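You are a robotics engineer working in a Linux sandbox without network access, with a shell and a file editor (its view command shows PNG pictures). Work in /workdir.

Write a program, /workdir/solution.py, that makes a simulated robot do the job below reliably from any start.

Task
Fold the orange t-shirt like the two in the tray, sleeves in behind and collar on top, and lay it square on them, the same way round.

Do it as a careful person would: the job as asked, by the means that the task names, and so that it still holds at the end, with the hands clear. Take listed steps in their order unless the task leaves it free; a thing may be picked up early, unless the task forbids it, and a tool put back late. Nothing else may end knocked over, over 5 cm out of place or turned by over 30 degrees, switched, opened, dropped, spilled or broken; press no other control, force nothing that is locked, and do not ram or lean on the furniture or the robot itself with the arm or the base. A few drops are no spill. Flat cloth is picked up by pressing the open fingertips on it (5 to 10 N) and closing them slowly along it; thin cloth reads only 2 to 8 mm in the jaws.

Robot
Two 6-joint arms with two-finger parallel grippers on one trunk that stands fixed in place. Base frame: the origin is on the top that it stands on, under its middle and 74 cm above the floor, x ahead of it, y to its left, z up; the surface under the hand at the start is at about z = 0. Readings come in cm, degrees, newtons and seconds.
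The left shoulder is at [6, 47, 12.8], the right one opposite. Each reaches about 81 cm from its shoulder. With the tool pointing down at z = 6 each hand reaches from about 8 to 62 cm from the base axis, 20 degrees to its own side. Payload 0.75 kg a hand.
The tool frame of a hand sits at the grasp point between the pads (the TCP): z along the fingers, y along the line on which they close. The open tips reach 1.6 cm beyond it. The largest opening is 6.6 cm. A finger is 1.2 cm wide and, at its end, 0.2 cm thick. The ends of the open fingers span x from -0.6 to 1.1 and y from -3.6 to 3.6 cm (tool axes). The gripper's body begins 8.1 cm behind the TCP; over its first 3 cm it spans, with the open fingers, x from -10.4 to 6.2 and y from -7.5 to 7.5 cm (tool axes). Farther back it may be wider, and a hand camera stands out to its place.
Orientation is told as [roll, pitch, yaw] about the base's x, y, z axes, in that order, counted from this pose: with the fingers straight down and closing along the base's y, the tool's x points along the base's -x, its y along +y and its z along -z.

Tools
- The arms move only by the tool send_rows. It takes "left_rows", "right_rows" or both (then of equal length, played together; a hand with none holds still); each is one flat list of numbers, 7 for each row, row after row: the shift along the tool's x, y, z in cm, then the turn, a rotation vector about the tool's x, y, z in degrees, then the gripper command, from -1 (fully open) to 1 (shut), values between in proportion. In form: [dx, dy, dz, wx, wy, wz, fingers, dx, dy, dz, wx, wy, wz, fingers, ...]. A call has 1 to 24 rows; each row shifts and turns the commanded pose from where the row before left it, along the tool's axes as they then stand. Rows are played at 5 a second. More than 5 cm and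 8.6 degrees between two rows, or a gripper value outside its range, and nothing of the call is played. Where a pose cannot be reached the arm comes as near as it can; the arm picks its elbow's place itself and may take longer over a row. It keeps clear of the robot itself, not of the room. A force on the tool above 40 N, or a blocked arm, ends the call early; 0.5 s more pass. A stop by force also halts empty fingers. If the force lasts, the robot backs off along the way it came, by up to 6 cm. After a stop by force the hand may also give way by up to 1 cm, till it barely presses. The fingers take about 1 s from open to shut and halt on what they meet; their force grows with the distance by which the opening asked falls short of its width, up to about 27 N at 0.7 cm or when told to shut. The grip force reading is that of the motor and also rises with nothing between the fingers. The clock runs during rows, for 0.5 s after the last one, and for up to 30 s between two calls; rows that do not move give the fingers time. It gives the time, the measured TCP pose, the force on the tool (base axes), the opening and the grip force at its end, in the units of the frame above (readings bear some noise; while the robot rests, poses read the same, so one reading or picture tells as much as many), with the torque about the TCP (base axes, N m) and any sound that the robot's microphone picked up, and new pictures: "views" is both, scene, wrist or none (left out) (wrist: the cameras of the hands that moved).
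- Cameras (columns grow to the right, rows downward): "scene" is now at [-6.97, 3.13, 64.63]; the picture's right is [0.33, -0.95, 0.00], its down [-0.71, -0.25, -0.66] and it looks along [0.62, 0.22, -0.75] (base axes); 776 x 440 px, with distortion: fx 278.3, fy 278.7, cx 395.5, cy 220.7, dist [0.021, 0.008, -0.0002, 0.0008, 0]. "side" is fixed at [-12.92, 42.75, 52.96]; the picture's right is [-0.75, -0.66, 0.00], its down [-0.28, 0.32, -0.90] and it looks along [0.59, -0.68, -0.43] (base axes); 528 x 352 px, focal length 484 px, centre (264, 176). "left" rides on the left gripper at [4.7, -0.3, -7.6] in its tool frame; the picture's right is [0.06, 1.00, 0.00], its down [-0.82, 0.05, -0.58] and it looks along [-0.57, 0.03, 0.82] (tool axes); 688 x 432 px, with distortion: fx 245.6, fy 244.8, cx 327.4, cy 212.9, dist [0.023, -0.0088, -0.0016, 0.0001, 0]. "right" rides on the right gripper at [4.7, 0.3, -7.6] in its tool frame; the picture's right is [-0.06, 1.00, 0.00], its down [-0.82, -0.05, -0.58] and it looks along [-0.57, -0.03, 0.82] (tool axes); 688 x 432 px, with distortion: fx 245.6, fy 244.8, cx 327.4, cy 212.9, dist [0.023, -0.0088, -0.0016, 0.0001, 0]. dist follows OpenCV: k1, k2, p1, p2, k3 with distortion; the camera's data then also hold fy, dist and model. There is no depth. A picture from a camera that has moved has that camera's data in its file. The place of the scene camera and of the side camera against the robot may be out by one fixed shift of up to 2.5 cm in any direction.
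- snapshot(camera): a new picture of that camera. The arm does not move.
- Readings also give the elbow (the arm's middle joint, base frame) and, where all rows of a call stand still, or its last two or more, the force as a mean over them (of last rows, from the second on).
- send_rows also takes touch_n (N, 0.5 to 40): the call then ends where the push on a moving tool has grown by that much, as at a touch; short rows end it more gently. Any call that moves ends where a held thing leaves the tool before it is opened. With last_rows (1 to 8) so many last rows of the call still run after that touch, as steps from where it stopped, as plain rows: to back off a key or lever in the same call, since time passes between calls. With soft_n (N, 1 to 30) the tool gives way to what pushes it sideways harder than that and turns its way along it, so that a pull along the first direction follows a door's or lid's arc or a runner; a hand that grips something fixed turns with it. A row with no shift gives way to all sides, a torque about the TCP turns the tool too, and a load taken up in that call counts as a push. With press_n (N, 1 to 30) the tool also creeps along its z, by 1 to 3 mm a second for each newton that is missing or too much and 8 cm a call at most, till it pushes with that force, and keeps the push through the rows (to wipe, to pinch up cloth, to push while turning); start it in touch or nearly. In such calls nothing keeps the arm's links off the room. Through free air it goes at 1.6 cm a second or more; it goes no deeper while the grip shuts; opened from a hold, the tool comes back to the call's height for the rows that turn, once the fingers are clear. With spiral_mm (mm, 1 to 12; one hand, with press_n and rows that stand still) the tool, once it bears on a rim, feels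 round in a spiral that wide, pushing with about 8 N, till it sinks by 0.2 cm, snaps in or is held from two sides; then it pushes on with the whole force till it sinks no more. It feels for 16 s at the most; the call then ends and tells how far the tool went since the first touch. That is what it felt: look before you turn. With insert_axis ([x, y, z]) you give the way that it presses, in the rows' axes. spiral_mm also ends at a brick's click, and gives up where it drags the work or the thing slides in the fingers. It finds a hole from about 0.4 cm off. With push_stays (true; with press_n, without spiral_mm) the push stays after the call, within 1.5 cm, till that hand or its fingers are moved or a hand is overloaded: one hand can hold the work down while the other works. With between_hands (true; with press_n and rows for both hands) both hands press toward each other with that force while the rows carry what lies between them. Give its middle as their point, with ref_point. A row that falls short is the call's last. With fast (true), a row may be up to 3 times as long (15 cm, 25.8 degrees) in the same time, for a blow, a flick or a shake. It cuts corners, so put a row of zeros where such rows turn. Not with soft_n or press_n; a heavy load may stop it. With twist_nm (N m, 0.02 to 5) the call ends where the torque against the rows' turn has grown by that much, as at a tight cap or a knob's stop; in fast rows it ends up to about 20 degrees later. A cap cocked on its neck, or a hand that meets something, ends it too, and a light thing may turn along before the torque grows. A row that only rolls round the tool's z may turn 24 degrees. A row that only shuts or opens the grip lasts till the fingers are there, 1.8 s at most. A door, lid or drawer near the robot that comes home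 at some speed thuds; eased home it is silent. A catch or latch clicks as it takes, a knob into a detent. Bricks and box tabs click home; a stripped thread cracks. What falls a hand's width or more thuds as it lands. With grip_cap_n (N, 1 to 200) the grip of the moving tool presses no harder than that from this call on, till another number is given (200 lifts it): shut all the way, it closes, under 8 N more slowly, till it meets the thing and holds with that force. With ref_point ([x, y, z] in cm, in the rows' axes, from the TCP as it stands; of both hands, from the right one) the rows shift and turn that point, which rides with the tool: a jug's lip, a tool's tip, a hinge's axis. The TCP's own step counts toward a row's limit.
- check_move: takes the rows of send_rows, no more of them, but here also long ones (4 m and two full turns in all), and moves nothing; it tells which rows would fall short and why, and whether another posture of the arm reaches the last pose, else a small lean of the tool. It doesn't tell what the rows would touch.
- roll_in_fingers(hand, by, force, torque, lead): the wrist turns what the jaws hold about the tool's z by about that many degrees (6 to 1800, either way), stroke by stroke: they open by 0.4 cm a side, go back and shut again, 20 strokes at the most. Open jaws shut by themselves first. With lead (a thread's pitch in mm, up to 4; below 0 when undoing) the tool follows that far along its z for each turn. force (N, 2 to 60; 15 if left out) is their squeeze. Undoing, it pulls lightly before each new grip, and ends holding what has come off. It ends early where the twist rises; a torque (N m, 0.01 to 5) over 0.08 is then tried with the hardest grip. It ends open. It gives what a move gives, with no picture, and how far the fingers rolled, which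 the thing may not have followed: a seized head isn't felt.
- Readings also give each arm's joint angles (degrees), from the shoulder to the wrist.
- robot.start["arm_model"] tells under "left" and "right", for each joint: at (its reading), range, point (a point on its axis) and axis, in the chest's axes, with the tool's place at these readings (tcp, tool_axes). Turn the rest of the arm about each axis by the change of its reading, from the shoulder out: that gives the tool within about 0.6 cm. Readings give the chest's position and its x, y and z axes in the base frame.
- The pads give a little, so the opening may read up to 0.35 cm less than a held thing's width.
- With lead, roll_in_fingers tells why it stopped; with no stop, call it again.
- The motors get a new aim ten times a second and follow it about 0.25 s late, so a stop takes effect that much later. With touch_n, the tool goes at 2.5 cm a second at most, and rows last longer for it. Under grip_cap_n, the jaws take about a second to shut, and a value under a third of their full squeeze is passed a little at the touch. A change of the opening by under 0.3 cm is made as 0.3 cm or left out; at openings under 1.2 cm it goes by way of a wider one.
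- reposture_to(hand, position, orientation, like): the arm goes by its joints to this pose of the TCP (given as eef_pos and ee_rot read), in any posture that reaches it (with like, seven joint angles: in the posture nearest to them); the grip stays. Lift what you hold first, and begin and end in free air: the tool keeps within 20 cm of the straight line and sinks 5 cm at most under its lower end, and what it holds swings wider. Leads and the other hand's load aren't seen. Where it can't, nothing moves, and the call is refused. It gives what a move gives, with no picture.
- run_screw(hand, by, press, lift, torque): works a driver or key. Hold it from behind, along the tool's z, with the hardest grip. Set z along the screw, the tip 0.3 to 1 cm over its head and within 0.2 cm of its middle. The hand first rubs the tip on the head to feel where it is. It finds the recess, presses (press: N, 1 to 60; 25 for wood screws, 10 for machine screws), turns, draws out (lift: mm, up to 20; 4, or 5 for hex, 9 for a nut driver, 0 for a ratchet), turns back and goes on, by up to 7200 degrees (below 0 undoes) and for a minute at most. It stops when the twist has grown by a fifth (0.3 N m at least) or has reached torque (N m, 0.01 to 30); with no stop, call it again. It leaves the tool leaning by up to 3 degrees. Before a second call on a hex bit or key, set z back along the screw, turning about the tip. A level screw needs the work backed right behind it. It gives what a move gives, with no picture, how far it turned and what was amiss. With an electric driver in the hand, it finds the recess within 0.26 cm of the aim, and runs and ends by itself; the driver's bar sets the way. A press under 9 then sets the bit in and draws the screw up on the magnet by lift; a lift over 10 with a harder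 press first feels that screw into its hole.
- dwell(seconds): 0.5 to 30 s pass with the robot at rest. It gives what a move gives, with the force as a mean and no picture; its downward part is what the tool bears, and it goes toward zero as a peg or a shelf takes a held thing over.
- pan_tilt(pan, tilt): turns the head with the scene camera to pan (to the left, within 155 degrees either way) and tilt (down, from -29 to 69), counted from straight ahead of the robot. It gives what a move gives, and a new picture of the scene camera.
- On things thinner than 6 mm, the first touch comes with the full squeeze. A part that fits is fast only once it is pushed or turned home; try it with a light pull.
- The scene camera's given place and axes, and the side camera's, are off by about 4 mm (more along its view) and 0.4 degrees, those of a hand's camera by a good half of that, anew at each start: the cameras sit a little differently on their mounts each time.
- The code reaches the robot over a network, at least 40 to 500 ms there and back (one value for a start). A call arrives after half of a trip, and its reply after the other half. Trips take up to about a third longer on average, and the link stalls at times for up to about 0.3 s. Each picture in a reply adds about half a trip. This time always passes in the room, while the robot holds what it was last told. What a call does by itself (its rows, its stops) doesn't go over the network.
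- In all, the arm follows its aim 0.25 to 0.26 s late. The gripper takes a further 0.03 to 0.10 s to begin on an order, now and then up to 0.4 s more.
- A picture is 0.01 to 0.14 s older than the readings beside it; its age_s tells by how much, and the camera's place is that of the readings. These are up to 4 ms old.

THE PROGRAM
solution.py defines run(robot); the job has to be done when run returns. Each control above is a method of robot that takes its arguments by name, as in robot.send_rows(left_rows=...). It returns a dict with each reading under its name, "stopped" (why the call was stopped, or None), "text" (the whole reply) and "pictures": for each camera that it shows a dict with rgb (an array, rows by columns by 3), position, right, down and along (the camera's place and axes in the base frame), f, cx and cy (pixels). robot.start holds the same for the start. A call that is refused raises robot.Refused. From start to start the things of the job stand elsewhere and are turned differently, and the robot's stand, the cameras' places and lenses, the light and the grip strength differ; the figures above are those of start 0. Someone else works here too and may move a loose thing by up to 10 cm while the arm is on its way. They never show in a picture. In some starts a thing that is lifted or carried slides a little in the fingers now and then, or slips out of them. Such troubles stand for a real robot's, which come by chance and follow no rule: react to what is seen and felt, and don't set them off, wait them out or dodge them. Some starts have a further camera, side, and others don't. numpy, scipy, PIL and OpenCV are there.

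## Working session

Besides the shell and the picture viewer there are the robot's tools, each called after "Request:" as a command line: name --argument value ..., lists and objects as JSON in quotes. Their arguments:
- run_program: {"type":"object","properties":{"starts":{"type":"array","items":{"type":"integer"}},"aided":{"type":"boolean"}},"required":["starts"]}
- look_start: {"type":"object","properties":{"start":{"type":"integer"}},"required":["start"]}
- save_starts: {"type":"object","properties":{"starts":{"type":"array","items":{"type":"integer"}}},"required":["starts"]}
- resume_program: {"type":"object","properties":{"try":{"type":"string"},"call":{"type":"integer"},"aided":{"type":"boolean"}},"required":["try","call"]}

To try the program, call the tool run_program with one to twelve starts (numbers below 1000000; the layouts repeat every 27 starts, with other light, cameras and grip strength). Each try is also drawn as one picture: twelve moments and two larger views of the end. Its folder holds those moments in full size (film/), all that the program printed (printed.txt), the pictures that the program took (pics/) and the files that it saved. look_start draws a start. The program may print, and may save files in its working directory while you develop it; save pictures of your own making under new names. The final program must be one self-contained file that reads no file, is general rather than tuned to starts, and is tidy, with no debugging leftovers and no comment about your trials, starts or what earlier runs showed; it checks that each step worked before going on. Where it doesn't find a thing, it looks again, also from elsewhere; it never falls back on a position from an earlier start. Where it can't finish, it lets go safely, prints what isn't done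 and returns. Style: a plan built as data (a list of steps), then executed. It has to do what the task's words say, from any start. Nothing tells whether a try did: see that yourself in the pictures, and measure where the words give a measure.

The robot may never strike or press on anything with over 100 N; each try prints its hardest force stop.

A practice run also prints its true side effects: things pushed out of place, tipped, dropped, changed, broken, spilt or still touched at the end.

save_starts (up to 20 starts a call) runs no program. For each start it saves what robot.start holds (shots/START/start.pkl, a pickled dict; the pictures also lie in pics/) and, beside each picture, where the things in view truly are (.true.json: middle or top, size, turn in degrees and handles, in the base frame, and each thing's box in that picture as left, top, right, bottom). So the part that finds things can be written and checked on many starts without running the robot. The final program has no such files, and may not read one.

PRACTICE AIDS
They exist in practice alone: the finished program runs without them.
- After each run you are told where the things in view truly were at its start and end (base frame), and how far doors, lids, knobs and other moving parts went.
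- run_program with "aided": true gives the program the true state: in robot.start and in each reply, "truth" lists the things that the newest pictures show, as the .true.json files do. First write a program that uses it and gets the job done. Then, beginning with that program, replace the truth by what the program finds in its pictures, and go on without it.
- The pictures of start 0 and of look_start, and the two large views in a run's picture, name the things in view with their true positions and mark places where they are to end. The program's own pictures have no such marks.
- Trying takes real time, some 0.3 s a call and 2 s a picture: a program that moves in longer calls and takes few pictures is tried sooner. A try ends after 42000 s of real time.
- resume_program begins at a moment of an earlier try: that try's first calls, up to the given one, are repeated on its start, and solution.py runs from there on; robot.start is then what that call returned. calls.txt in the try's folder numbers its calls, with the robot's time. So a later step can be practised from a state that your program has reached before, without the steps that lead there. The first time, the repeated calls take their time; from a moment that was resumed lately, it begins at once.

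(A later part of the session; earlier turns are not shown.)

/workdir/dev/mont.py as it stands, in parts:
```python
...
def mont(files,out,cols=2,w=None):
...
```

Request:
run_program --starts '[1,6,12,16,19,27,28,33,34,36,24,25]' --aided true

```text
start 1: the program ran to its end; ended at 46 s after 16 calls; force stops 0; side effects: none; picture: runs/010_start1/film.png
truly, at the start (base frame, cm): orange t-shirt middle [26.5, -2.3, 3.4], its own corners (two of the hem, then the upper outer ends) [[27.7, 2.6, 0.1], [28.3, -4.1, 0.1], [30.4, -10.9, 0.1], [21.9, 4.2, 0.1]], the middle of its top edge [28.0, -5.2, 6.2], 18% lying open; folded green t-shirt middle [33.9, 35.4, 3.5], turned 93.0 degrees; folded blue t-shirt middle [32.7, 34.4, 1.4], turned 90.0 degrees; ironing tray middle [34.6, 35.0, 0.7], turned 92.0 degrees
truly, at the end (base frame, cm): orange t-shirt middle [18.0, -15.2, 1.0], its own corners (two of the hem, then the upper outer ends) [[16.2, 10.6, 0.4], [32.4, -6.7, 1.1], [14.2, -30.2, 1.5], [28.7, -9.9, 0.1]], the middle of its top edge [15.0, -29.1, 0.1], 40% lying open; folded green t-shirt middle [33.9, 35.4, 3.5], turned 93.0 degrees; folded blue t-shirt middle [32.7, 34.4, 1.4], turned 90.0 degrees; ironing tray middle [34.6, 35.0, 0.7], turned 92.0 degrees

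start 6: the program ran to its end; ended at 155 s after 61 calls; force stops 1, the hardest at 41 N; side effects: none; picture: runs/010_start6/film.png
truly, at the start (base frame, cm): orange t-shirt middle [27.5, 0.1, 3.4], its own corners (two of the hem, then the upper outer ends) [[29.6, 4.7, 0.1], [29.1, -1.9, 0.1], [29.9, -9.0, 0.1], [24.2, 7.3, 0.1]], the middle of its top edge [28.6, -3.0, 6.2], 18% lying open; folded green t-shirt middle [36.2, 35.8, 3.5], turned 83.0 degrees; folded blue t-shirt middle [35.2, 36.0, 1.4], turned 81.0 degrees; ironing tray middle [36.8, 35.3, 0.7], turned 82.0 degrees
truly, at the end (base frame, cm): orange t-shirt middle [38.0, 35.8, 6.4], its own corners (two of the hem, then the upper outer ends) [[22.4, 36.0, 3.3], [31.0, 42.1, 6.3], [36.0, 41.7, 4.7], [42.9, 43.4, 7.0]], the middle of its top edge [29.6, 34.6, 4.7], 22% lying open; folded green t-shirt middle [36.2, 35.8, 3.5], turned 83.0 degrees; folded blue t-shirt middle [35.2, 36.0, 1.4], turned 81.0 degrees; ironing tray middle [36.8, 35.3, 0.7], turned 82.0 degrees

start 12: the program ran to its end; ended at 158 s after 62 calls; force stops 2, the hardest at 44 N; side effects: none; picture: runs/010_start12/film.png
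truly, at the start (base frame, cm): orange t-shirt middle [37.8, -5.2, 3.4], its own corners (two of the hem, then the upper outer ends) [[41.3, -1.5, 0.1], [38.7, -7.7, 0.1], [37.2, -14.6, 0.1], [36.9, 2.7, 0.1]], the middle of its top edge [37.9, -8.5, 6.2], 18% lying open; folded green t-shirt middle [30.9, 37.5, 3.5], turned 89.0 degrees; folded blue t-shirt middle [29.9, 37.6, 1.4], turned 87.0 degrees; ironing tray middle [31.6, 37.0, 0.7], turned 88.0 degrees
truly, at the end (base frame, cm): orange t-shirt middle [36.2, 8.4, 1.6], its own corners (two of the hem, then the upper outer ends) [[37.5, 12.1, 0.5], [33.3, 11.1, 0.1], [50.4, -0.3, 0.9], [39.7, 14.9, 2.5]], the middle of its top edge [33.5, 13.0, 1.0], 30% lying open; folded blue t-shirt middle [29.9, 37.6, 1.4], turned 87.0 degrees; folded green t-shirt middle [30.9, 37.5, 3.5], turned 89.0 degrees; ironing tray middle [31.6, 37.0, 0.7], turned 88.0 degrees

start 16: the program ran to its end; ended at 44 s after 16 calls; force stops 0; side effects: none; picture: runs/010_start16/film.png
truly, at the start (base frame, cm): orange t-shirt middle [29.7, 3.9, 3.4], its own corners (two of the hem, then the upper outer ends) [[32.6, 8.0, 0.1], [30.9, 1.6, 0.1], [30.4, -5.5, 0.1], [27.7, 11.6, 0.1]], the middle of its top edge [30.2, 0.6, 6.2], 18% lying open; folded green t-shirt middle [35.4, 38.5, 3.5], turned 95.0 degrees; folded blue t-shirt middle [34.5, 38.0, 1.4], turned 92.0 degrees; ironing tray middle [36.2, 38.1, 0.7], turned 93.0 degrees
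truly, at the end (base frame, cm): orange t-shirt middle [19.4, -14.4, 0.9], its own corners (two of the hem, then the upper outer ends) [[16.0, 10.2, 0.3], [27.4, -1.1, 0.4], [27.4, -26.0, 0.1], [33.0, -10.1, 0.4]], the middle of its top edge [18.4, -30.6, 0.2], 46% lying open; folded green t-shirt middle [35.4, 38.5, 3.5], turned 95.0 degrees; folded blue t-shirt middle [34.5, 38.0, 1.4], turned 92.0 degrees; ironing tray middle [36.2, 38.1, 0.7], turned 93.0 degrees

start 19: the program ran to its end; ended at 41 s after 16 calls; force stops 0; side effects: none; picture: runs/010_start19/film.png
truly, at the start (base frame, cm): orange t-shirt middle [32.4, -3.8, 3.4], its own corners (two of the hem, then the upper outer ends) [[33.3, 1.2, 0.1], [34.5, -5.4, 0.1], [37.0, -12.0, 0.1], [27.3, 2.3, 0.1]], the middle of its top edge [34.2, -6.6, 6.2], 18% lying open; folded green t-shirt middle [37.4, 36.4, 3.5], turned 89.0 degrees; folded blue t-shirt middle [36.3, 36.7, 1.4], turned 86.0 degrees; ironing tray middle [38.0, 35.9, 0.7], turned 88.0 degrees
truly, at the end (base frame, cm): orange t-shirt middle [18.6, -17.2, 1.2], its own corners (two of the hem, then the upper outer ends) [[11.7, 5.7, 0.5], [32.6, -5.7, 0.8], [15.2, -32.9, 0.7], [27.6, -12.0, 0.1]], the middle of its top edge [13.9, -30.4, 0.2], 42% lying open; folded green t-shirt middle [37.4, 36.4, 3.5], turned 89.0 degrees; folded blue t-shirt middle [36.3, 36.7, 1.4], turned 86.0 degrees; ironing tray middle [38.0, 35.9, 0.7], turned 88.0 degrees

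start 27: the program ran to its end; ended at 159 s after 62 calls; force stops 0; side effects: none; picture: runs/010_start27/film.png
truly, at the start (base frame, cm): orange t-shirt middle [31.6, -2.0, 3.4], its own corners (two of the hem, then the upper outer ends) [[34.9, 1.8, 0.1], [32.6, -4.4, 0.1], [31.4, -11.4, 0.1], [30.4, 5.8, 0.1]], the middle of its top edge [31.8, -5.3, 6.2], 18% lying open; folded green t-shirt middle [35.6, 38.9, 3.5], turned 86.0 degrees; folded blue t-shirt middle [34.6, 38.9, 1.4], turned 84.0 degrees; ironing tray middle [36.3, 38.4, 0.7], turned 85.0 degrees
truly, at the end (base frame, cm): orange t-shirt middle [35.8, 32.2, 5.3], its own corners (two of the hem, then the upper outer ends) [[47.9, 23.5, 0.2], [31.9, 23.8, 2.9], [43.6, 36.6, 5.9], [35.4, 26.7, 2.2]], the middle of its top edge [29.3, 37.7, 7.2], 24% lying open; folded green t-shirt middle [35.6, 38.9, 3.5], turned 86.0 degrees; folded blue t-shirt middle [34.6, 38.9, 1.4], turned 84.0 degrees; ironing tray middle [36.3, 38.4, 0.7], turned 85.0 degrees

start 28: the program ran to its end; ended at 46 s after 16 calls; force stops 0; side effects: none; picture: runs/010_start28/film.png
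truly, at the start (base frame, cm): orange t-shirt middle [26.5, -2.3, 3.4], its own corners (two of the hem, then the upper outer ends) [[27.7, 2.6, 0.1], [28.3, -4.1, 0.1], [30.4, -10.9, 0.1], [21.9, 4.2, 0.1]], the middle of its top edge [28.0, -5.2, 6.2], 18% lying open; folded green t-shirt middle [33.9, 35.4, 3.5], turned 93.0 degrees; folded blue t-shirt middle [32.7, 34.4, 1.4], turned 90.0 degrees; ironing tray middle [34.6, 35.0, 0.7], turned 92.0 degrees
truly, at the end (base frame, cm): orange t-shirt middle [19.3, -11.1, 1.2], its own corners (two of the hem, then the upper outer ends) [[12.7, 16.7, 0.2], [34.3, -3.2, 0.5], [12.3, -29.8, 1.2], [25.1, -10.8, 0.1]], the middle of its top edge [14.1, -28.5, 2.1], 45% lying open; folded green t-shirt middle [33.9, 35.4, 3.5], turned 93.0 degrees; folded blue t-shirt middle [32.7, 34.4, 1.4], turned 90.0 degrees; ironing tray middle [34.6, 35.0, 0.7], turned 92.0 degrees

start 33: the program ran to its end; ended at 44 s after 16 calls; force stops 0; side effects: none; picture: runs/010_start33/film.png
truly, at the start (base frame, cm): orange t-shirt middle [27.5, 0.1, 3.4], its own corners (two of the hem, then the upper outer ends) [[29.6, 4.7, 0.1], [29.1, -1.9, 0.1], [29.9, -9.0, 0.1], [24.2, 7.3, 0.1]], the middle of its top edge [28.6, -3.0, 6.2], 18% lying open; folded green t-shirt middle [36.2, 35.8, 3.5], turned 83.0 degrees; folded blue t-shirt middle [35.2, 36.0, 1.4], turned 81.0 degrees; ironing tray middle [36.8, 35.3, 0.7], turned 82.0 degrees
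truly, at the end (base frame, cm): orange t-shirt middle [30.3, 16.0, 1.9], its own corners (two of the hem, then the upper outer ends) [[14.3, 19.2, 0.6], [42.4, 20.6, 1.5], [35.6, 2.8, 0.7], [30.7, 23.6, 0.9]], the middle of its top edge [24.9, 8.7, 0.3], 31% lying open; folded green t-shirt middle [36.2, 35.8, 3.5], turned 83.0 degrees; folded blue t-shirt middle [35.2, 36.0, 1.4], turned 81.0 degrees; ironing tray middle [36.8, 35.3, 0.7], turned 82.0 degrees

start 34: the program ran to its end; ended at 167 s after 62 calls; force stops 3, the hardest at 63 N; side effects: none; picture: runs/010_start34/film.png
truly, at the start (base frame, cm): orange t-shirt middle [31.3, 2.3, 3.4], its own corners (two of the hem, then the upper outer ends) [[33.1, 7.0, 0.1], [33.0, 0.4, 0.1], [34.3, -6.6, 0.1], [27.5, 9.3, 0.1]], the middle of its top edge [32.6, -0.8, 6.2], 18% lying open; folded green t-shirt middle [36.1, 44.7, 3.5], turned 100.0 degrees; folded blue t-shirt middle [35.0, 43.5, 1.4], turned 97.0 degrees; ironing tray middle [36.8, 44.4, 0.7], turned 98.0 degrees
truly, at the end (base frame, cm): orange t-shirt middle [33.8, 37.7, 5.4], its own corners (two of the hem, then the upper outer ends) [[34.1, 40.2, 8.7], [32.9, 48.6, 6.6], [29.4, 28.0, 2.4], [29.6, 26.5, 0.1]], the middle of its top edge [29.5, 34.5, 5.6], 28% lying open

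start 36: the program crashed; ended at 25 s after 9 calls; force stops 0; side effects: none; picture: runs/010_start36/film.png
truly, at the start (base frame, cm): orange t-shirt middle [39.3, -2.4, 3.4], its own corners (two of the hem, then the upper outer ends) [[41.2, 2.3, 0.1], [41.0, -4.3, 0.1], [42.1, -11.4, 0.1], [35.7, 4.7, 0.1]], the middle of its top edge [40.5, -5.4, 6.2], 18% lying open; folded green t-shirt middle [34.8, 41.9, 3.5], turned 78.0 degrees; folded blue t-shirt middle [33.8, 41.8, 1.4], turned 75.0 degrees; ironing tray middle [35.3, 41.3, 0.7], turned 77.0 degrees
truly, at the end (base frame, cm): orange t-shirt middle [25.8, -20.5, 2.4], its own corners (two of the hem, then the upper outer ends) [[22.1, -5.2, 1.1], [23.9, -12.5, 0.2], [30.0, -21.1, 0.1], [20.9, -27.2, 0.1]], the middle of its top edge [33.4, -20.7, 0.6], 25% lying open
Traceback (most recent call last):
  File "solution.py", line 174, in run
    j=diagonal(b)
  File "solution.py", line 133, in diagonal
    b.go('trail',left=[W([X,-8],L+1),W([X,20],L-11)],step=3.5,views='scene')
    ~~~~^^^^^^^^^^^^^^^^^^^^^^^^^^^^^^^^^^^^^^^^^^^^^^^^^^^^^^^^^^^^^^^^^^^^
  File "solution.py", line 73, in go
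    Q=t['R'] if 'R' in t else stance(h,q,y,t['lean'],t['w'])
                              ~~~~~~^^^^^^^^^^^^^^^^^^^^^^^^
  File "solution.py", line 29, in stance
    if not np.isfinite(cost[k]): raise RuntimeError(f'unreachable {h} {tip}')
                                 ^^^^^^^^^^^^^^^^^^^^^^^^^^^^^^^^^^^^^^^^^^^^
RuntimeError: unreachable left [26.  -8.  53.9]

start 24: the program ran to its end; ended at 165 s after 62 calls; force stops 0; side effects: none; picture: runs/010_start24/film.png
truly, at the start (base frame, cm): orange t-shirt middle [35.6, 0.0, 3.4], its own corners (two of the hem, then the upper outer ends) [[36.2, 5.0, 0.1], [37.7, -1.5, 0.1], [40.6, -8.0, 0.1], [30.3, 5.8, 0.1]], the middle of its top edge [37.6, -2.7, 6.2], 18% lying open; folded green t-shirt middle [36.5, 41.3, 3.5], turned 106.0 degrees; folded blue t-shirt middle [35.5, 40.0, 1.4], turned 103.0 degrees; ironing tray middle [37.2, 41.0, 0.7], turned 104.0 degrees
truly, at the end (base frame, cm): orange t-shirt middle [34.2, 36.4, 5.3], its own corners (two of the hem, then the upper outer ends) [[34.1, 36.0, 9.4], [31.0, 44.3, 5.5], [30.0, 27.6, 1.4], [31.7, 23.5, 0.1]], the middle of its top edge [23.6, 34.4, 4.3], 30% lying open; folded green t-shirt middle [36.5, 41.3, 3.5], turned 106.0 degrees

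start 25: the program ran to its end; ended at 44 s after 16 calls; force stops 0; side effects: none; picture: runs/010_start25/film.png
truly, at the start (base frame, cm): orange t-shirt middle [33.0, 1.2, 3.4], its own corners (two of the hem, then the upper outer ends) [[36.1, 5.2, 0.1], [34.0, -1.1, 0.1], [33.1, -8.2, 0.1], [31.4, 9.0, 0.1]], the middle of its top edge [33.2, -2.1, 6.2], 18% lying open; folded green t-shirt middle [33.1, 45.3, 3.5], turned 91.0 degrees; folded blue t-shirt middle [32.1, 45.0, 1.4], turned 88.0 degrees; ironing tray middle [33.8, 44.8, 0.7], turned 90.0 degrees
truly, at the end (base frame, cm): orange t-shirt middle [17.9, -12.4, 0.8], its own corners (two of the hem, then the upper outer ends) [[11.4, 15.0, 0.2], [32.7, -2.3, 0.4], [14.3, -27.4, 1.8], [29.7, -8.9, 0.1]], the middle of its top edge [16.1, -29.6, 0.2], 48% lying open; folded green t-shirt middle [33.1, 45.3, 3.5], turned 91.0 degrees; folded blue t-shirt middle [32.1, 45.0, 1.4], turned 88.0 degrees; ironing tray middle [33.8, 44.8, 0.7], turned 90.0 degrees
```

```bash
cd /workdir; ls runs/010_start6; cat dev/mont.py
```

```text
calls.txt
film
film.png
log.txt
pics
printed.txt
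rec.pkl
solution.py
v001_head_scene.json
v001_head_scene.png
v005_trail_scene.json
v005_trail_scene.png
v010_trail_scene.json
v010_trail_scene.png
v016_diag_scene.json
v016_diag_scene.png
v019_lift_scene.json
v019_lift_scene.png
v022_flat_scene.json
v022_flat_scene.png
v028_side_sright_scene.json
v028_side_sright_scene.png
v034_side_hright_scene.json
v034_side_hright_scene.png
v040_side_sleft_scene.json
v040_side_sleft_scene.png
v046_side_hleft_scene.json
v046_side_hleft_scene.png
v052_packet_scene.json
v052_packet_scene.png
v055_lift_scene.json
v055_lift_scene.png
v056_hanging_side.json
v056_hanging_side.png
v057_carry_scene.json
v057_carry_scene.png
v060_up_left.json
v060_up_left.png
v061_end_scene.json
v061_end_scene.png
import sys,cv2,numpy as np,os
def mont(files,out,cols=2,w=None):
    ims=[cv2.imread(f) if isinstance(f,str) else f for f in files]
    W=w or max(i.shape[1] for i in ims)
    ims=[cv2.resize(i,(W,int(round(i.shape[0]*W/i.shape[1]))),interpolation=cv2.INTER_AREA if W<i.shape[1] else cv2.INTER_CUBIC) for i in ims]
    H=max(i.shape[0] for i in ims)
    rows=(len(ims)+cols-1)//cols
    c=np.zeros((rows*H,cols*W,3),np.uint8)
    for k,(i,f) in enumerate(zip(ims,files)):
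        y,x=k//cols*H,k%cols*W
        c[y:y+i.shape[0],x:x+W]=i
        if isinstance(f,str):
            cv2.putText(c,os.path.basename(f)[:-4],(x+4,y+16),0,0.55,(0,0,0),3);cv2.putText(c,os.path.basename(f)[:-4],(x+4,y+16),0,0.55,(0,255,255),1)
    cv2.imwrite(out,c)
if __name__=='__main__':
    mont(sys.argv[4:],sys.argv[1],int(sys.argv[2]),int(sys.argv[3]))
```

```bash
cd /workdir; cat dev/cam.py; cat > dev/seq.py <<'E'
import sys,glob,cv2,numpy as np,os,json
sys.path.insert(0,'/workdir/dev')
from mont import mont
def topv(f,x0=-2,x1=62,y0=-42,y1=52,ppc=5,z=0):
    im=cv2.imread(f); c=json.load(open(f[:-4]+'.json'))
    xs=np.arange(x1,x0,-1/ppc); ys=np.arange(y1,y0,-1/ppc)
    Y,X=np.meshgrid(ys,xs); Pw=np.stack([X,Y,0*X+z],-1)-np.array(c['position'])
    a=Pw@np.array(c['along']); u=Pw@np.array(c['right'])/a; v=Pw@np.array(c['down'])/a
    d=c.get('dist',[0]*5); r2=u*u+v*v; k=1+d[0]*r2+d[1]*r2*r2
    uu=u*k+2*d[2]*u*v+d[3]*(r2+2*u*u); vv=v*k+d[2]*(r2+2*v*v)+2*d[3]*u*v
    o=cv2.remap(im,(uu*c['f']+c['cx']).astype(np.float32),(vv*c.get('fy',c['f'])+c['cy']).astype(np.float32),cv2.INTER_CUBIC)
    t=os.path.basename(os.path.dirname(f))[4:]+' '+os.path.basename(f)[1:-10]
    cv2.putText(o,t,(4,14),0,0.45,(0,0,0),3);cv2.putText(o,t,(4,14),0,0.45,(0,255,255),1)
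    return o
if __name__=='__main__':
    mont([topv(f) for f in sys.argv[3:]],sys.argv[1],int(sys.argv[2]))
E
python dev/seq.py tmp/m.png 4 runs/010_start{1,6,12,16,19,27,28,33,34,24,25}/v016_diag_scene.png
```

```text
import numpy as np, cv2, json, pickle
def loadpic(path):
    p=json.load(open(path[:-4]+'.json')); p={k:(np.array(v) if isinstance(v,list) else v) for k,v in p.items()}
    p['rgb']=cv2.imread(path)[:,:,::-1].copy(); return p
def project(pic,X):
    X=np.asarray(X,float)-pic['position']
    z=X@pic['along']; z=np.where(z>1e-3,z,1e-3)
    x=X@pic['right']/z; y=X@pic['down']/z
    k1,k2,p1,p2,k3=pic.get('dist',np.zeros(5)); r2=x*x+y*y; f=1+r2*(k1+r2*(k2+r2*k3))
    return np.stack([pic['cx']+pic['f']*(x*f+2*p1*x*y+p2*(r2+2*x*x)),pic['cy']+pic.get('fy',pic['f'])*(y*f+p1*(r2+2*y*y)+2*p2*x*y)],-1)
def topdown(pic,x0=-40,x1=70,y0=-70,y1=70,res=0.25,z=0,img=None):
    xs=np.arange(x1,x0,-res); ys=np.arange(y1,y0,-res)
    X=np.stack(np.broadcast_arrays(xs[:,None],ys[None,:],z),-1)
    uv=project(pic,X).astype(np.float32)
    return cv2.remap(pic['rgb'] if img is None else img,uv[...,0],uv[...,1],cv2.INTER_CUBIC)
```

View /workdir/tmp/m.png

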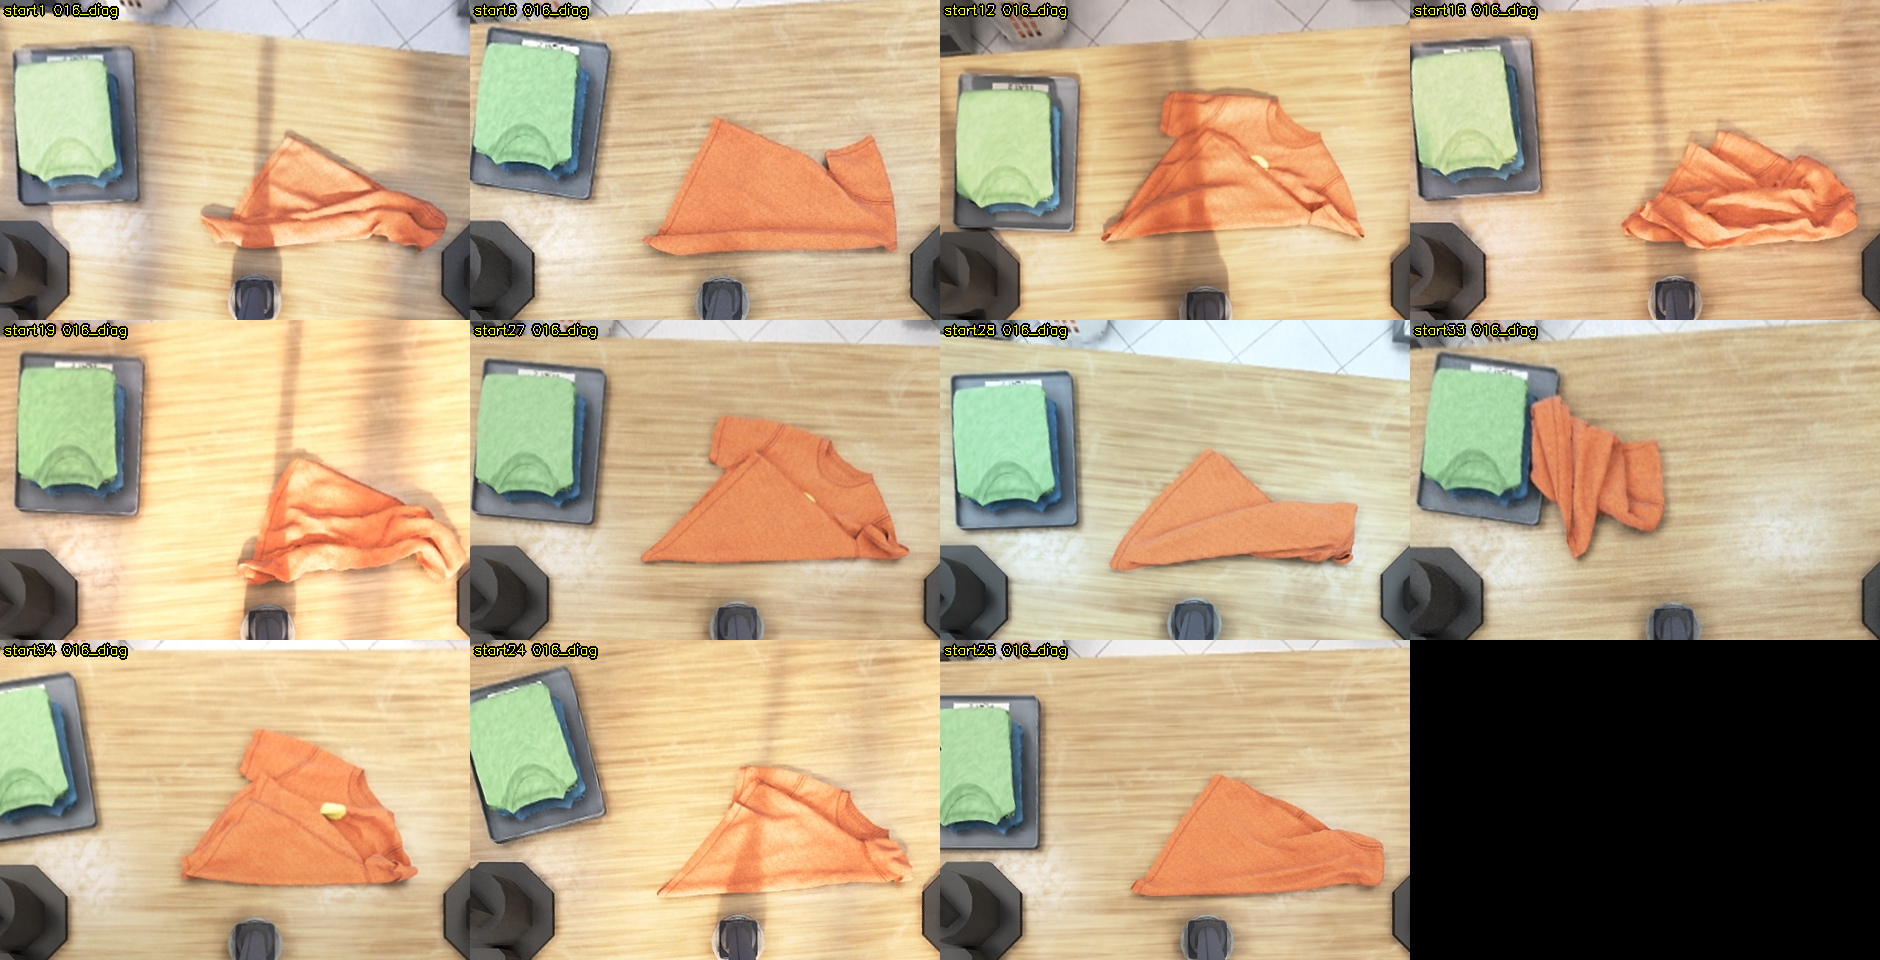

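```bash
cd /workdir; for s in 27 34; do python dev/seq.py tmp/m$s.png 4 $(ls runs/010_start$s/v*_scene.png | tail -n +5| grep -v lift); done; python -c "
import cv2,numpy as np
cv2.imwrite('tmp/m.png',np.vstack([cv2.imread('tmp/m27.png'),cv2.imread('tmp/m34.png')]))"
```

```text
(no output)
```

View /workdir/tmp/m.png

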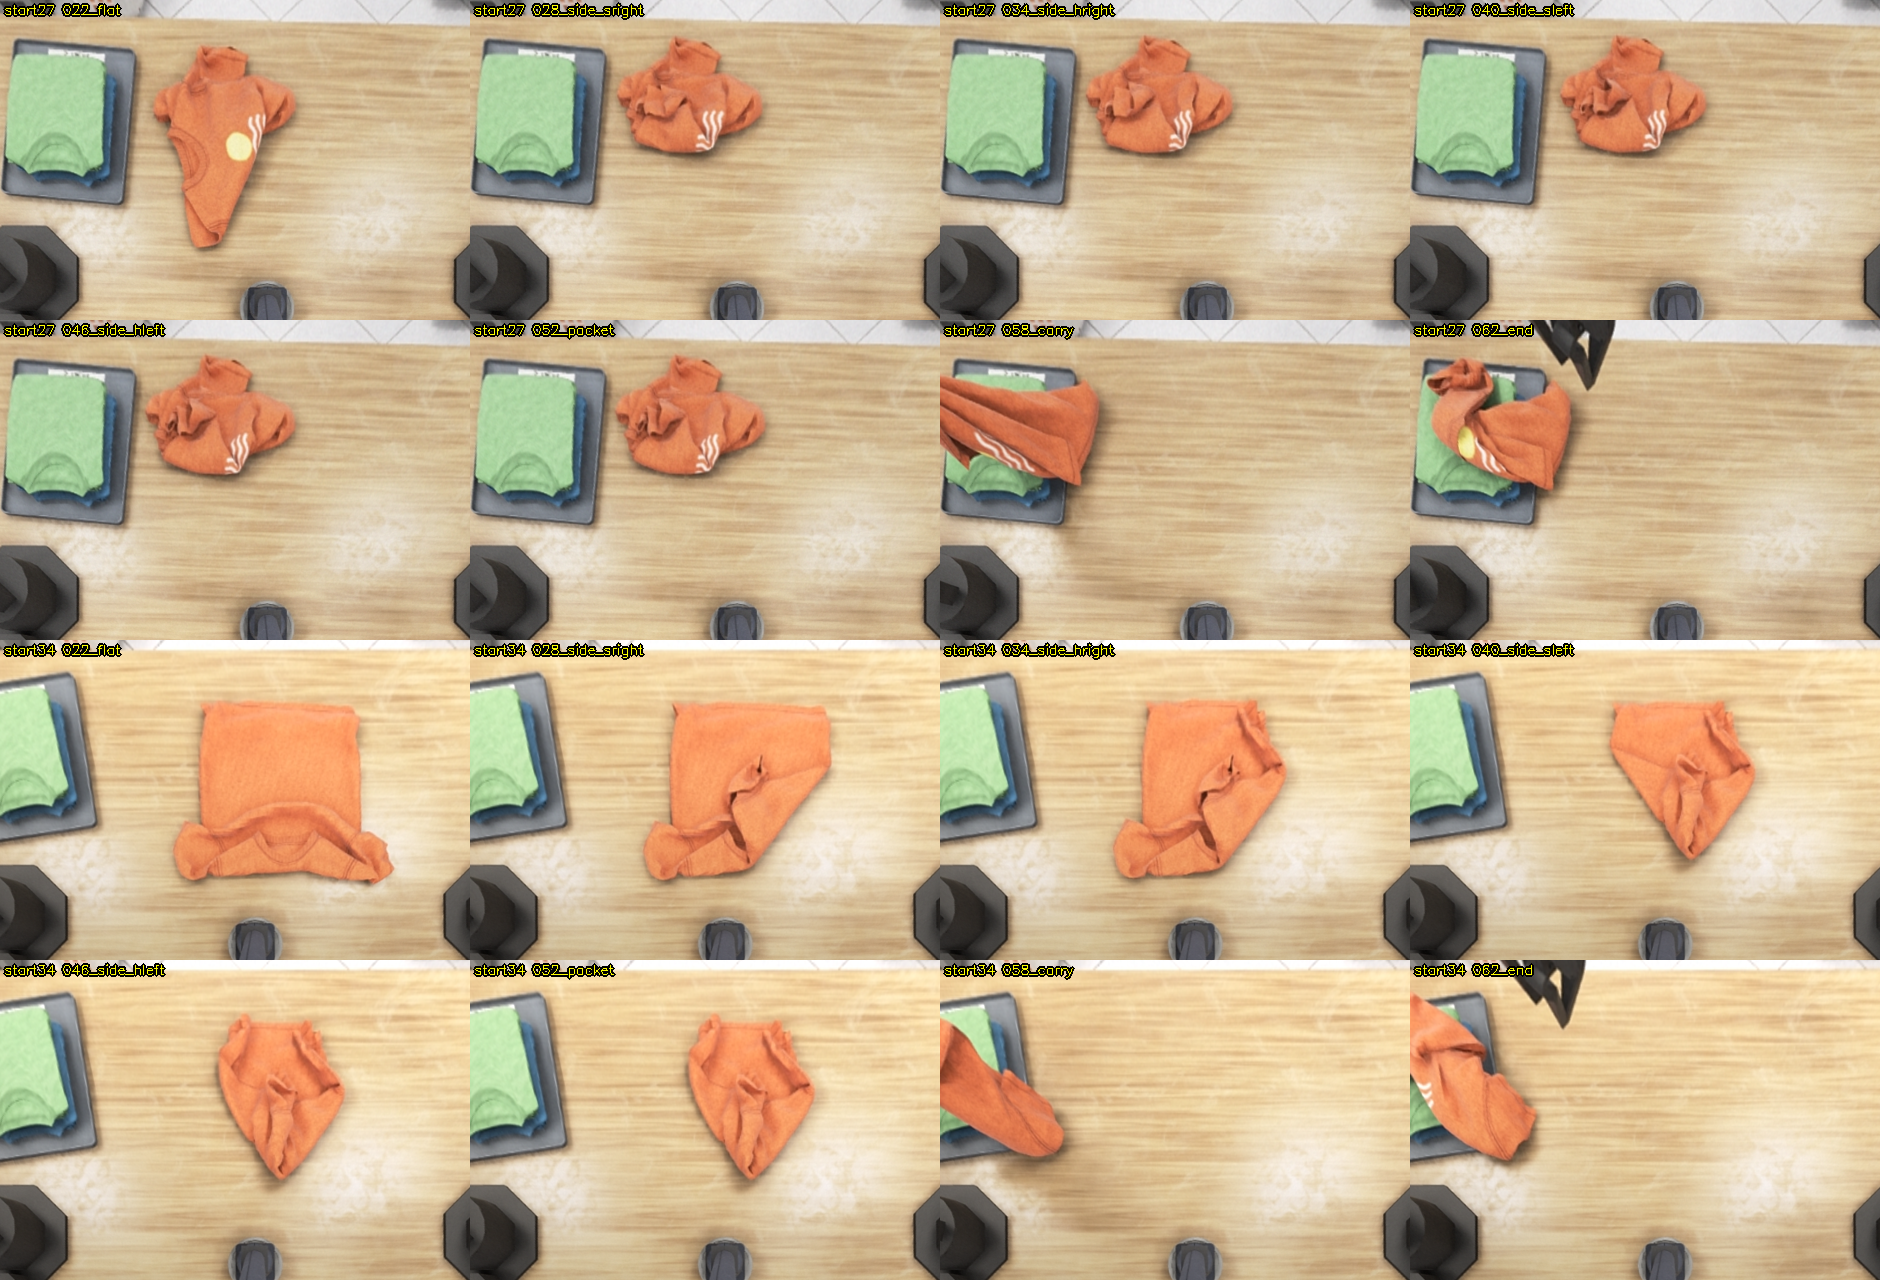

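```bash
cd /workdir; python dev/seq.py tmp/m.png 4 $(for s in 24 12 6; do ls runs/010_start$s/v*_scene.png | tail -n +5| grep -v lift | grep -v carry | grep -v _end | head -4; done); grep -v truth runs/010_start24/log.txt | sed -n 45,75p | cut -c1-170
```

```text
    r [ 14.4 -30.6   2.1] [-0.2, -1.8, 59.9] cmd [ 14.  -31.    1.5] F [0.2, 2.1, 3.4] w 0.52
15 [open] t=43.2 wall=706  
    l [14.4 18.6  2.1] [0.3, -1.7, -60.0] cmd [14.  19.   1.5] F [0.8, -1.2, 1.0] w 3.3
    r [ 14.3 -30.6   2. ] [-0.1, -1.8, 60.2] cmd [ 14.  -31.    1.5] F [1.6, 0.7, -0.7] w 3.3
16 [diag] t=45.5 wall=716  
    l [20.  32.8 27.3] [0.1, 0.4, -45.3] cmd [20. 33. 28.] F [-0.2, -1.7, -4.1] w 3.3
    r [ 19.6 -38.1  27.9] [0.0, -1.0, 45.0] cmd [ 20. -38.  28.] F [-3.3, -1.7, -5.3] w 3.3
17 [above] t=49.3 wall=724  
    l [ 31.4 -13.1   1.3] [11.2, -28.9, -131.1] cmd [ 31.  -12.9  -0.5] F [-5.3, 11.5, 8.9] w 3.93
    r [ 14.3 -32.    0.2] [0.2, -1.7, 48.7] cmd [ 13.9 -32.6  -0.5] F [-0.8, -1.9, 17.3] w 3.9
18 [shut] t=50.8 wall=747  
    l [ 31.2 -13.3   1. ] [11.2, -28.5, -131.5] cmd [ 31.  -12.9  -0.5] F [-6.6, 10.9, 7.7] w 0.18
    r [ 14.3 -31.7   0.2] [0.5, -2.5, 48.7] cmd [ 13.9 -32.6  -0.5] F [-2.8, -1.0, 22.8] w 0.42
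19 [lift] t=54.5 wall=868  
    l [49.3  5.  38.8] [36.2, -42.5, -89.3] cmd [49.   5.7 40.6] F [-1.0, 0.3, -6.1] w 0.18
    r [ 48.6 -20.   40.9] [-33.9, -22.2, 89.7] cmd [ 49.  -19.7  40.6] F [-9.0, -5.3, -10.9] w 0.36
20 [lay] t=58.8 wall=942  
    l [10.9  5.4  1.2] [0.7, -0.8, -89.9] cmd [10.4  5.7  0.5] F [1.0, -2.7, 4.0] w 0.18
    r [ 10.7 -19.4   1.2] [-1.1, -1.1, 89.9] cmd [ 10.4 -19.7   0.5] F [0.7, 2.3, 4.8] w 0.36
21 [open] t=60.7 wall=973  
    l [10.8  5.3  1.2] [0.6, -0.8, -89.8] cmd [10.4  5.7  0.5] F [0.6, -2.8, 0.3] w 3.46
    r [ 10.7 -19.4   1.2] [-1.1, -1.1, 89.9] cmd [ 10.4 -19.7   0.5] F [0.7, 1.7, 0.7] w 3.46
22 [flat] t=63.6 wall=996  
    l [20.  32.8 27.4] [0.0, 0.5, -45.3] cmd [20. 33. 28.] F [0.1, -0.7, -3.4] w 3.46
    r [ 19.8 -38.   27.6] [0.2, -0.1, 45.3] cmd [ 20. -38.  28.] F [1.0, 0.6, -4.9] w 3.46
23 [above] t=67.7 wall=1010  
    l [20.  32.9 27.4] [0.0, 0.5, -45.0] cmd [20. 33. 28.] F [1.0, -0.6, -3.7] w 3.46
    r [ 13.8 -15.1   0.6] [-1.4, -0.7, 124.5] cmd [ 13.5 -15.5  -0.5] F [2.3, 0.5, 14.3] w 4.03
24 [shut] t=69.4 wall=1040  
    l [20.  32.9 27.4] [0.0, 0.5, -45.0] cmd [20. 33. 28.] F [0.7, -1.5, -4.1] w 3.46
    r [ 13.7 -15.    0.6] [-1.7, -0.9, 124.6] cmd [ 13.5 -15.5  -0.5] F [0.3, 2.8, 16.7] w 0.6
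```

View /workdir/tmp/m.png

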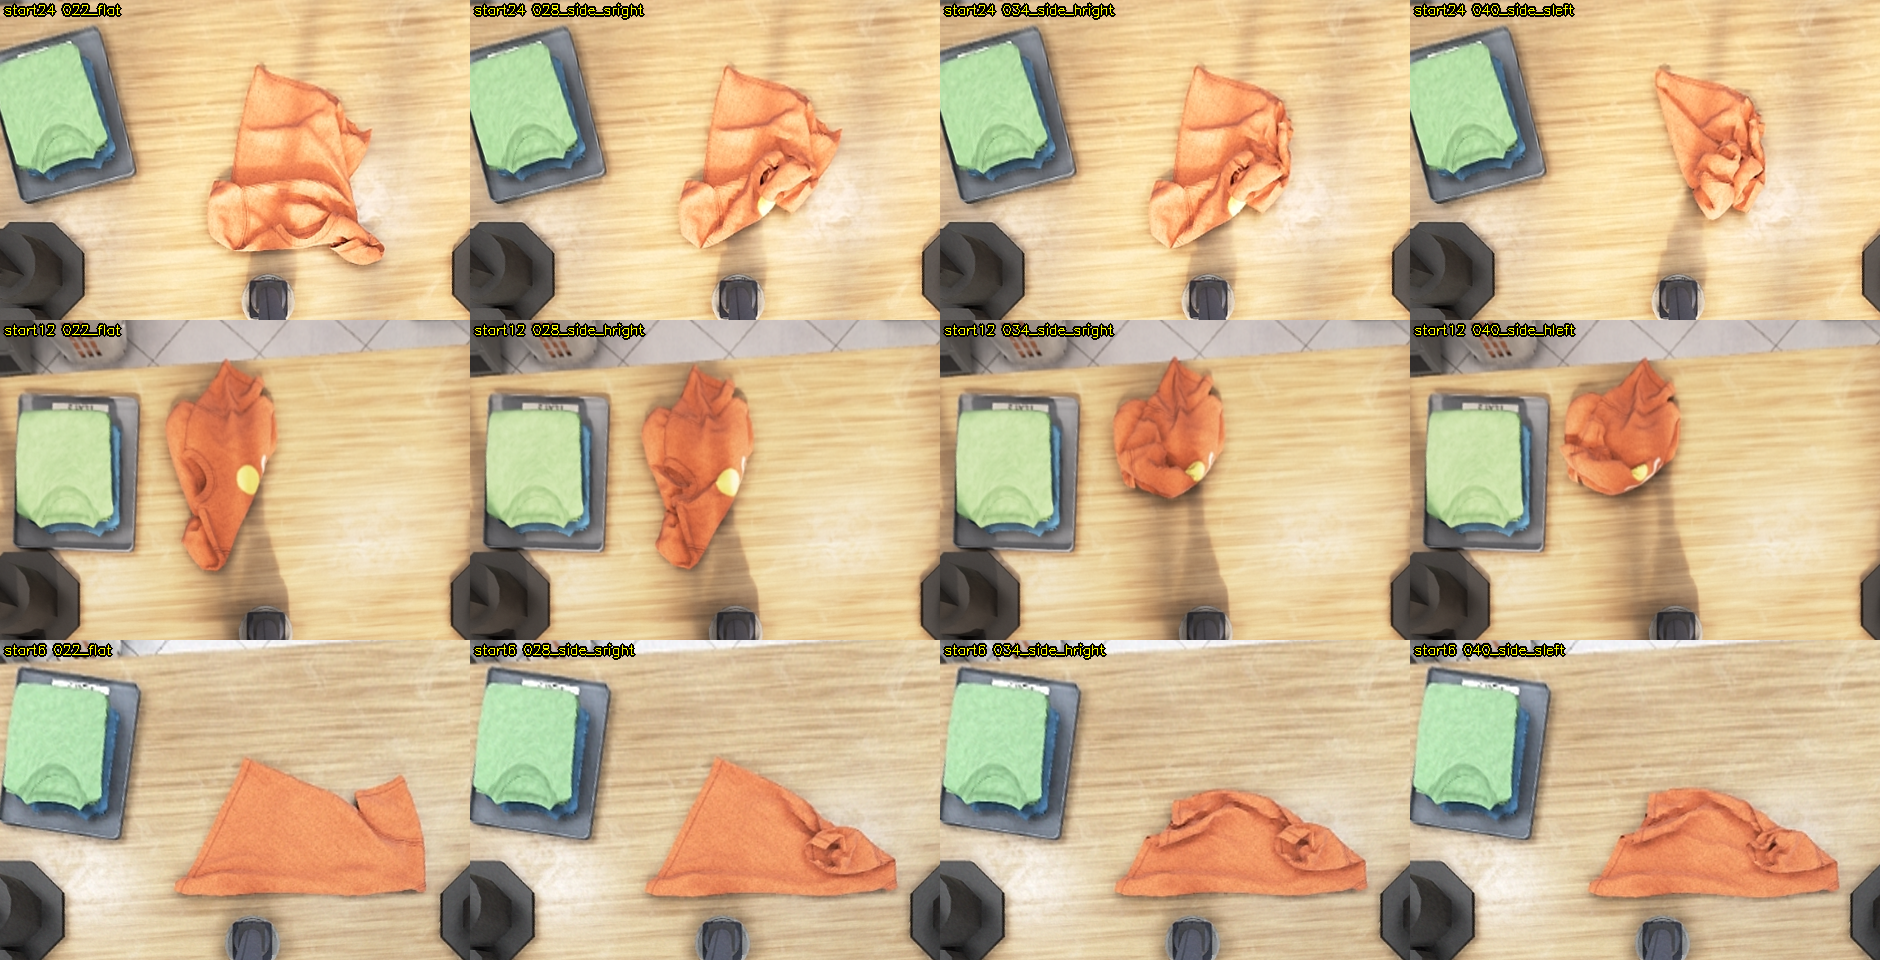

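```bash
cd /workdir; grep -A3 "\[flat\]" runs/010_start34/log.txt | cut -c1-200; grep -A3 "\[trail\]" runs/010_start{6,27,25}/log.txt | grep truth | cut -c1-200; cat dev/fake.py; python - <<'E'
import sys; sys.path.insert(0,'dev')
import cv2,numpy as np
from mont import mont
fs=[f'runs/010_start{s}/v010_trail_scene.png' for s in (1,6,12,16,19,27,28,33,34,24,25)]
mont([cv2.imread(f)[90:330,230:620] for f in fs],'tmp/m.png',4,470)
E
```

```text
22 [flat] t=61.6 wall=897  
    l [19.5 33.2 27.5] [-0.1, 0.0, -45.1] cmd [20. 33. 28.] F [0.5, -1.6, -5.4] w 3.47
    r [ 19.8 -38.   27.8] [-0.1, 0.1, 45.5] cmd [ 20. -38.  28.] F [-2.3, -0.9, -6.5] w 3.54
      truth [[46.4, 9.9, 0.6], [45.8, -18.7, 0.2], [14.2, -26.4, 0.4], [16.4, 14.8, 0.2]] neck [21.5, -6.0, 0.6] open 0.76 top 3.4
runs/010_start6/log.txt-      truth [[20.0, -6.2, 1.1], [24.4, -13.2, 0.2], [30.3, -21.9, 7.6], [20.4, -28.7, 4.9]] neck [29.2, -22.4, 22.5] open 0.2 top 27.3
runs/010_start6/log.txt-      truth [[26.4, 19.4, 40.3], [31.7, 19.9, 10.9], [25.5, 2.2, 0.1], [24.4, 20.4, 5.9]] neck [25.1, 3.4, 0.9] open 0.21 top 41.1
runs/010_start27/log.txt-      truth [[21.8, -4.2, 1.1], [27.2, -9.7, 0.2], [30.8, -18.2, 6.3], [20.5, -27.6, 2.6]] neck [28.8, -21.4, 20.1] open 0.19 top 26.3
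runs/010_start27/log.txt-      truth [[26.2, 20.0, 40.8], [31.5, 25.2, 11.2], [31.9, 0.1, 0.1], [23.1, 22.9, 6.1]] neck [28.0, 5.9, 0.7] open 0.21 top 41.0
runs/010_start25/log.txt-      truth [[21.6, -2.9, 0.9], [25.4, -10.9, 0.1], [31.0, -21.6, 5.5], [19.3, -26.9, 2.7]] neck [29.4, -23.4, 19.2] open 0.23 top 25.3
runs/010_start25/log.txt-      truth [[25.3, 19.9, 37.3], [31.0, 22.8, 8.6], [25.9, 1.2, 0.1], [23.8, 21.2, 3.8]] neck [22.2, -0.5, 0.2] open 0.23 top 37.7
# kinematic stand-in used only to catch programming errors before a real run
import numpy as np, pickle, json, sys, os
from scipy.spatial.transform import Rotation as Rot
R0=np.diag([-1.,1,-1])
class Fake:
    class Refused(Exception): pass
    def __init__(s,i,script):
        s.start=pickle.load(open(f'/workdir/shots/{i}/start.pkl','rb')); s.truth=json.load(open(f'/workdir/shots/{i}/pics/000_scene.true.json'))['things']
        s.start['truth']=s.truth; s.t=0; s.script=script; s.n=0
        s.p={h:(np.array(s.start[h+'_eef_pos']),Rot.from_euler('xyz',s.start[h+'_ee_rot'],degrees=True).as_matrix()@R0) for h in('left','right')}
    def out(s,cam=None):
        s.n+=1; s.t+=0.8; r=dict(s.start); r['pictures']={cam:s.start['pictures'][cam]} if cam else {}; r['time_s']=round(s.t,1)
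        for h,(p,R) in s.p.items(): r[h+'_eef_pos']=list(p); r[h+'_ee_rot']=list(np.round(Rot.from_matrix(R@R0).as_euler('xyz',degrees=True),1))
        s.script(s); return r
    def send_rows(s,**k):
        for h in s.p:
            if h+'_rows' in k:
                rows=np.reshape(k[h+'_rows'],(-1,7)); assert len(rows)<=24; n=len(rows)
                for x in rows:
                    p,R=s.p[h]; assert np.linalg.norm(x[:3])<=5 and np.linalg.norm(x[3:6])<=8.6,x
                    s.p[h]=(p+R@x[:3],R@Rot.from_rotvec(x[3:6],degrees=True).as_matrix())
        s.t+=n*0.2; return s.out()
    def snapshot(s,camera): return s.out(camera)
    def pan_tilt(s,pan,tilt): return s.out('scene')
```

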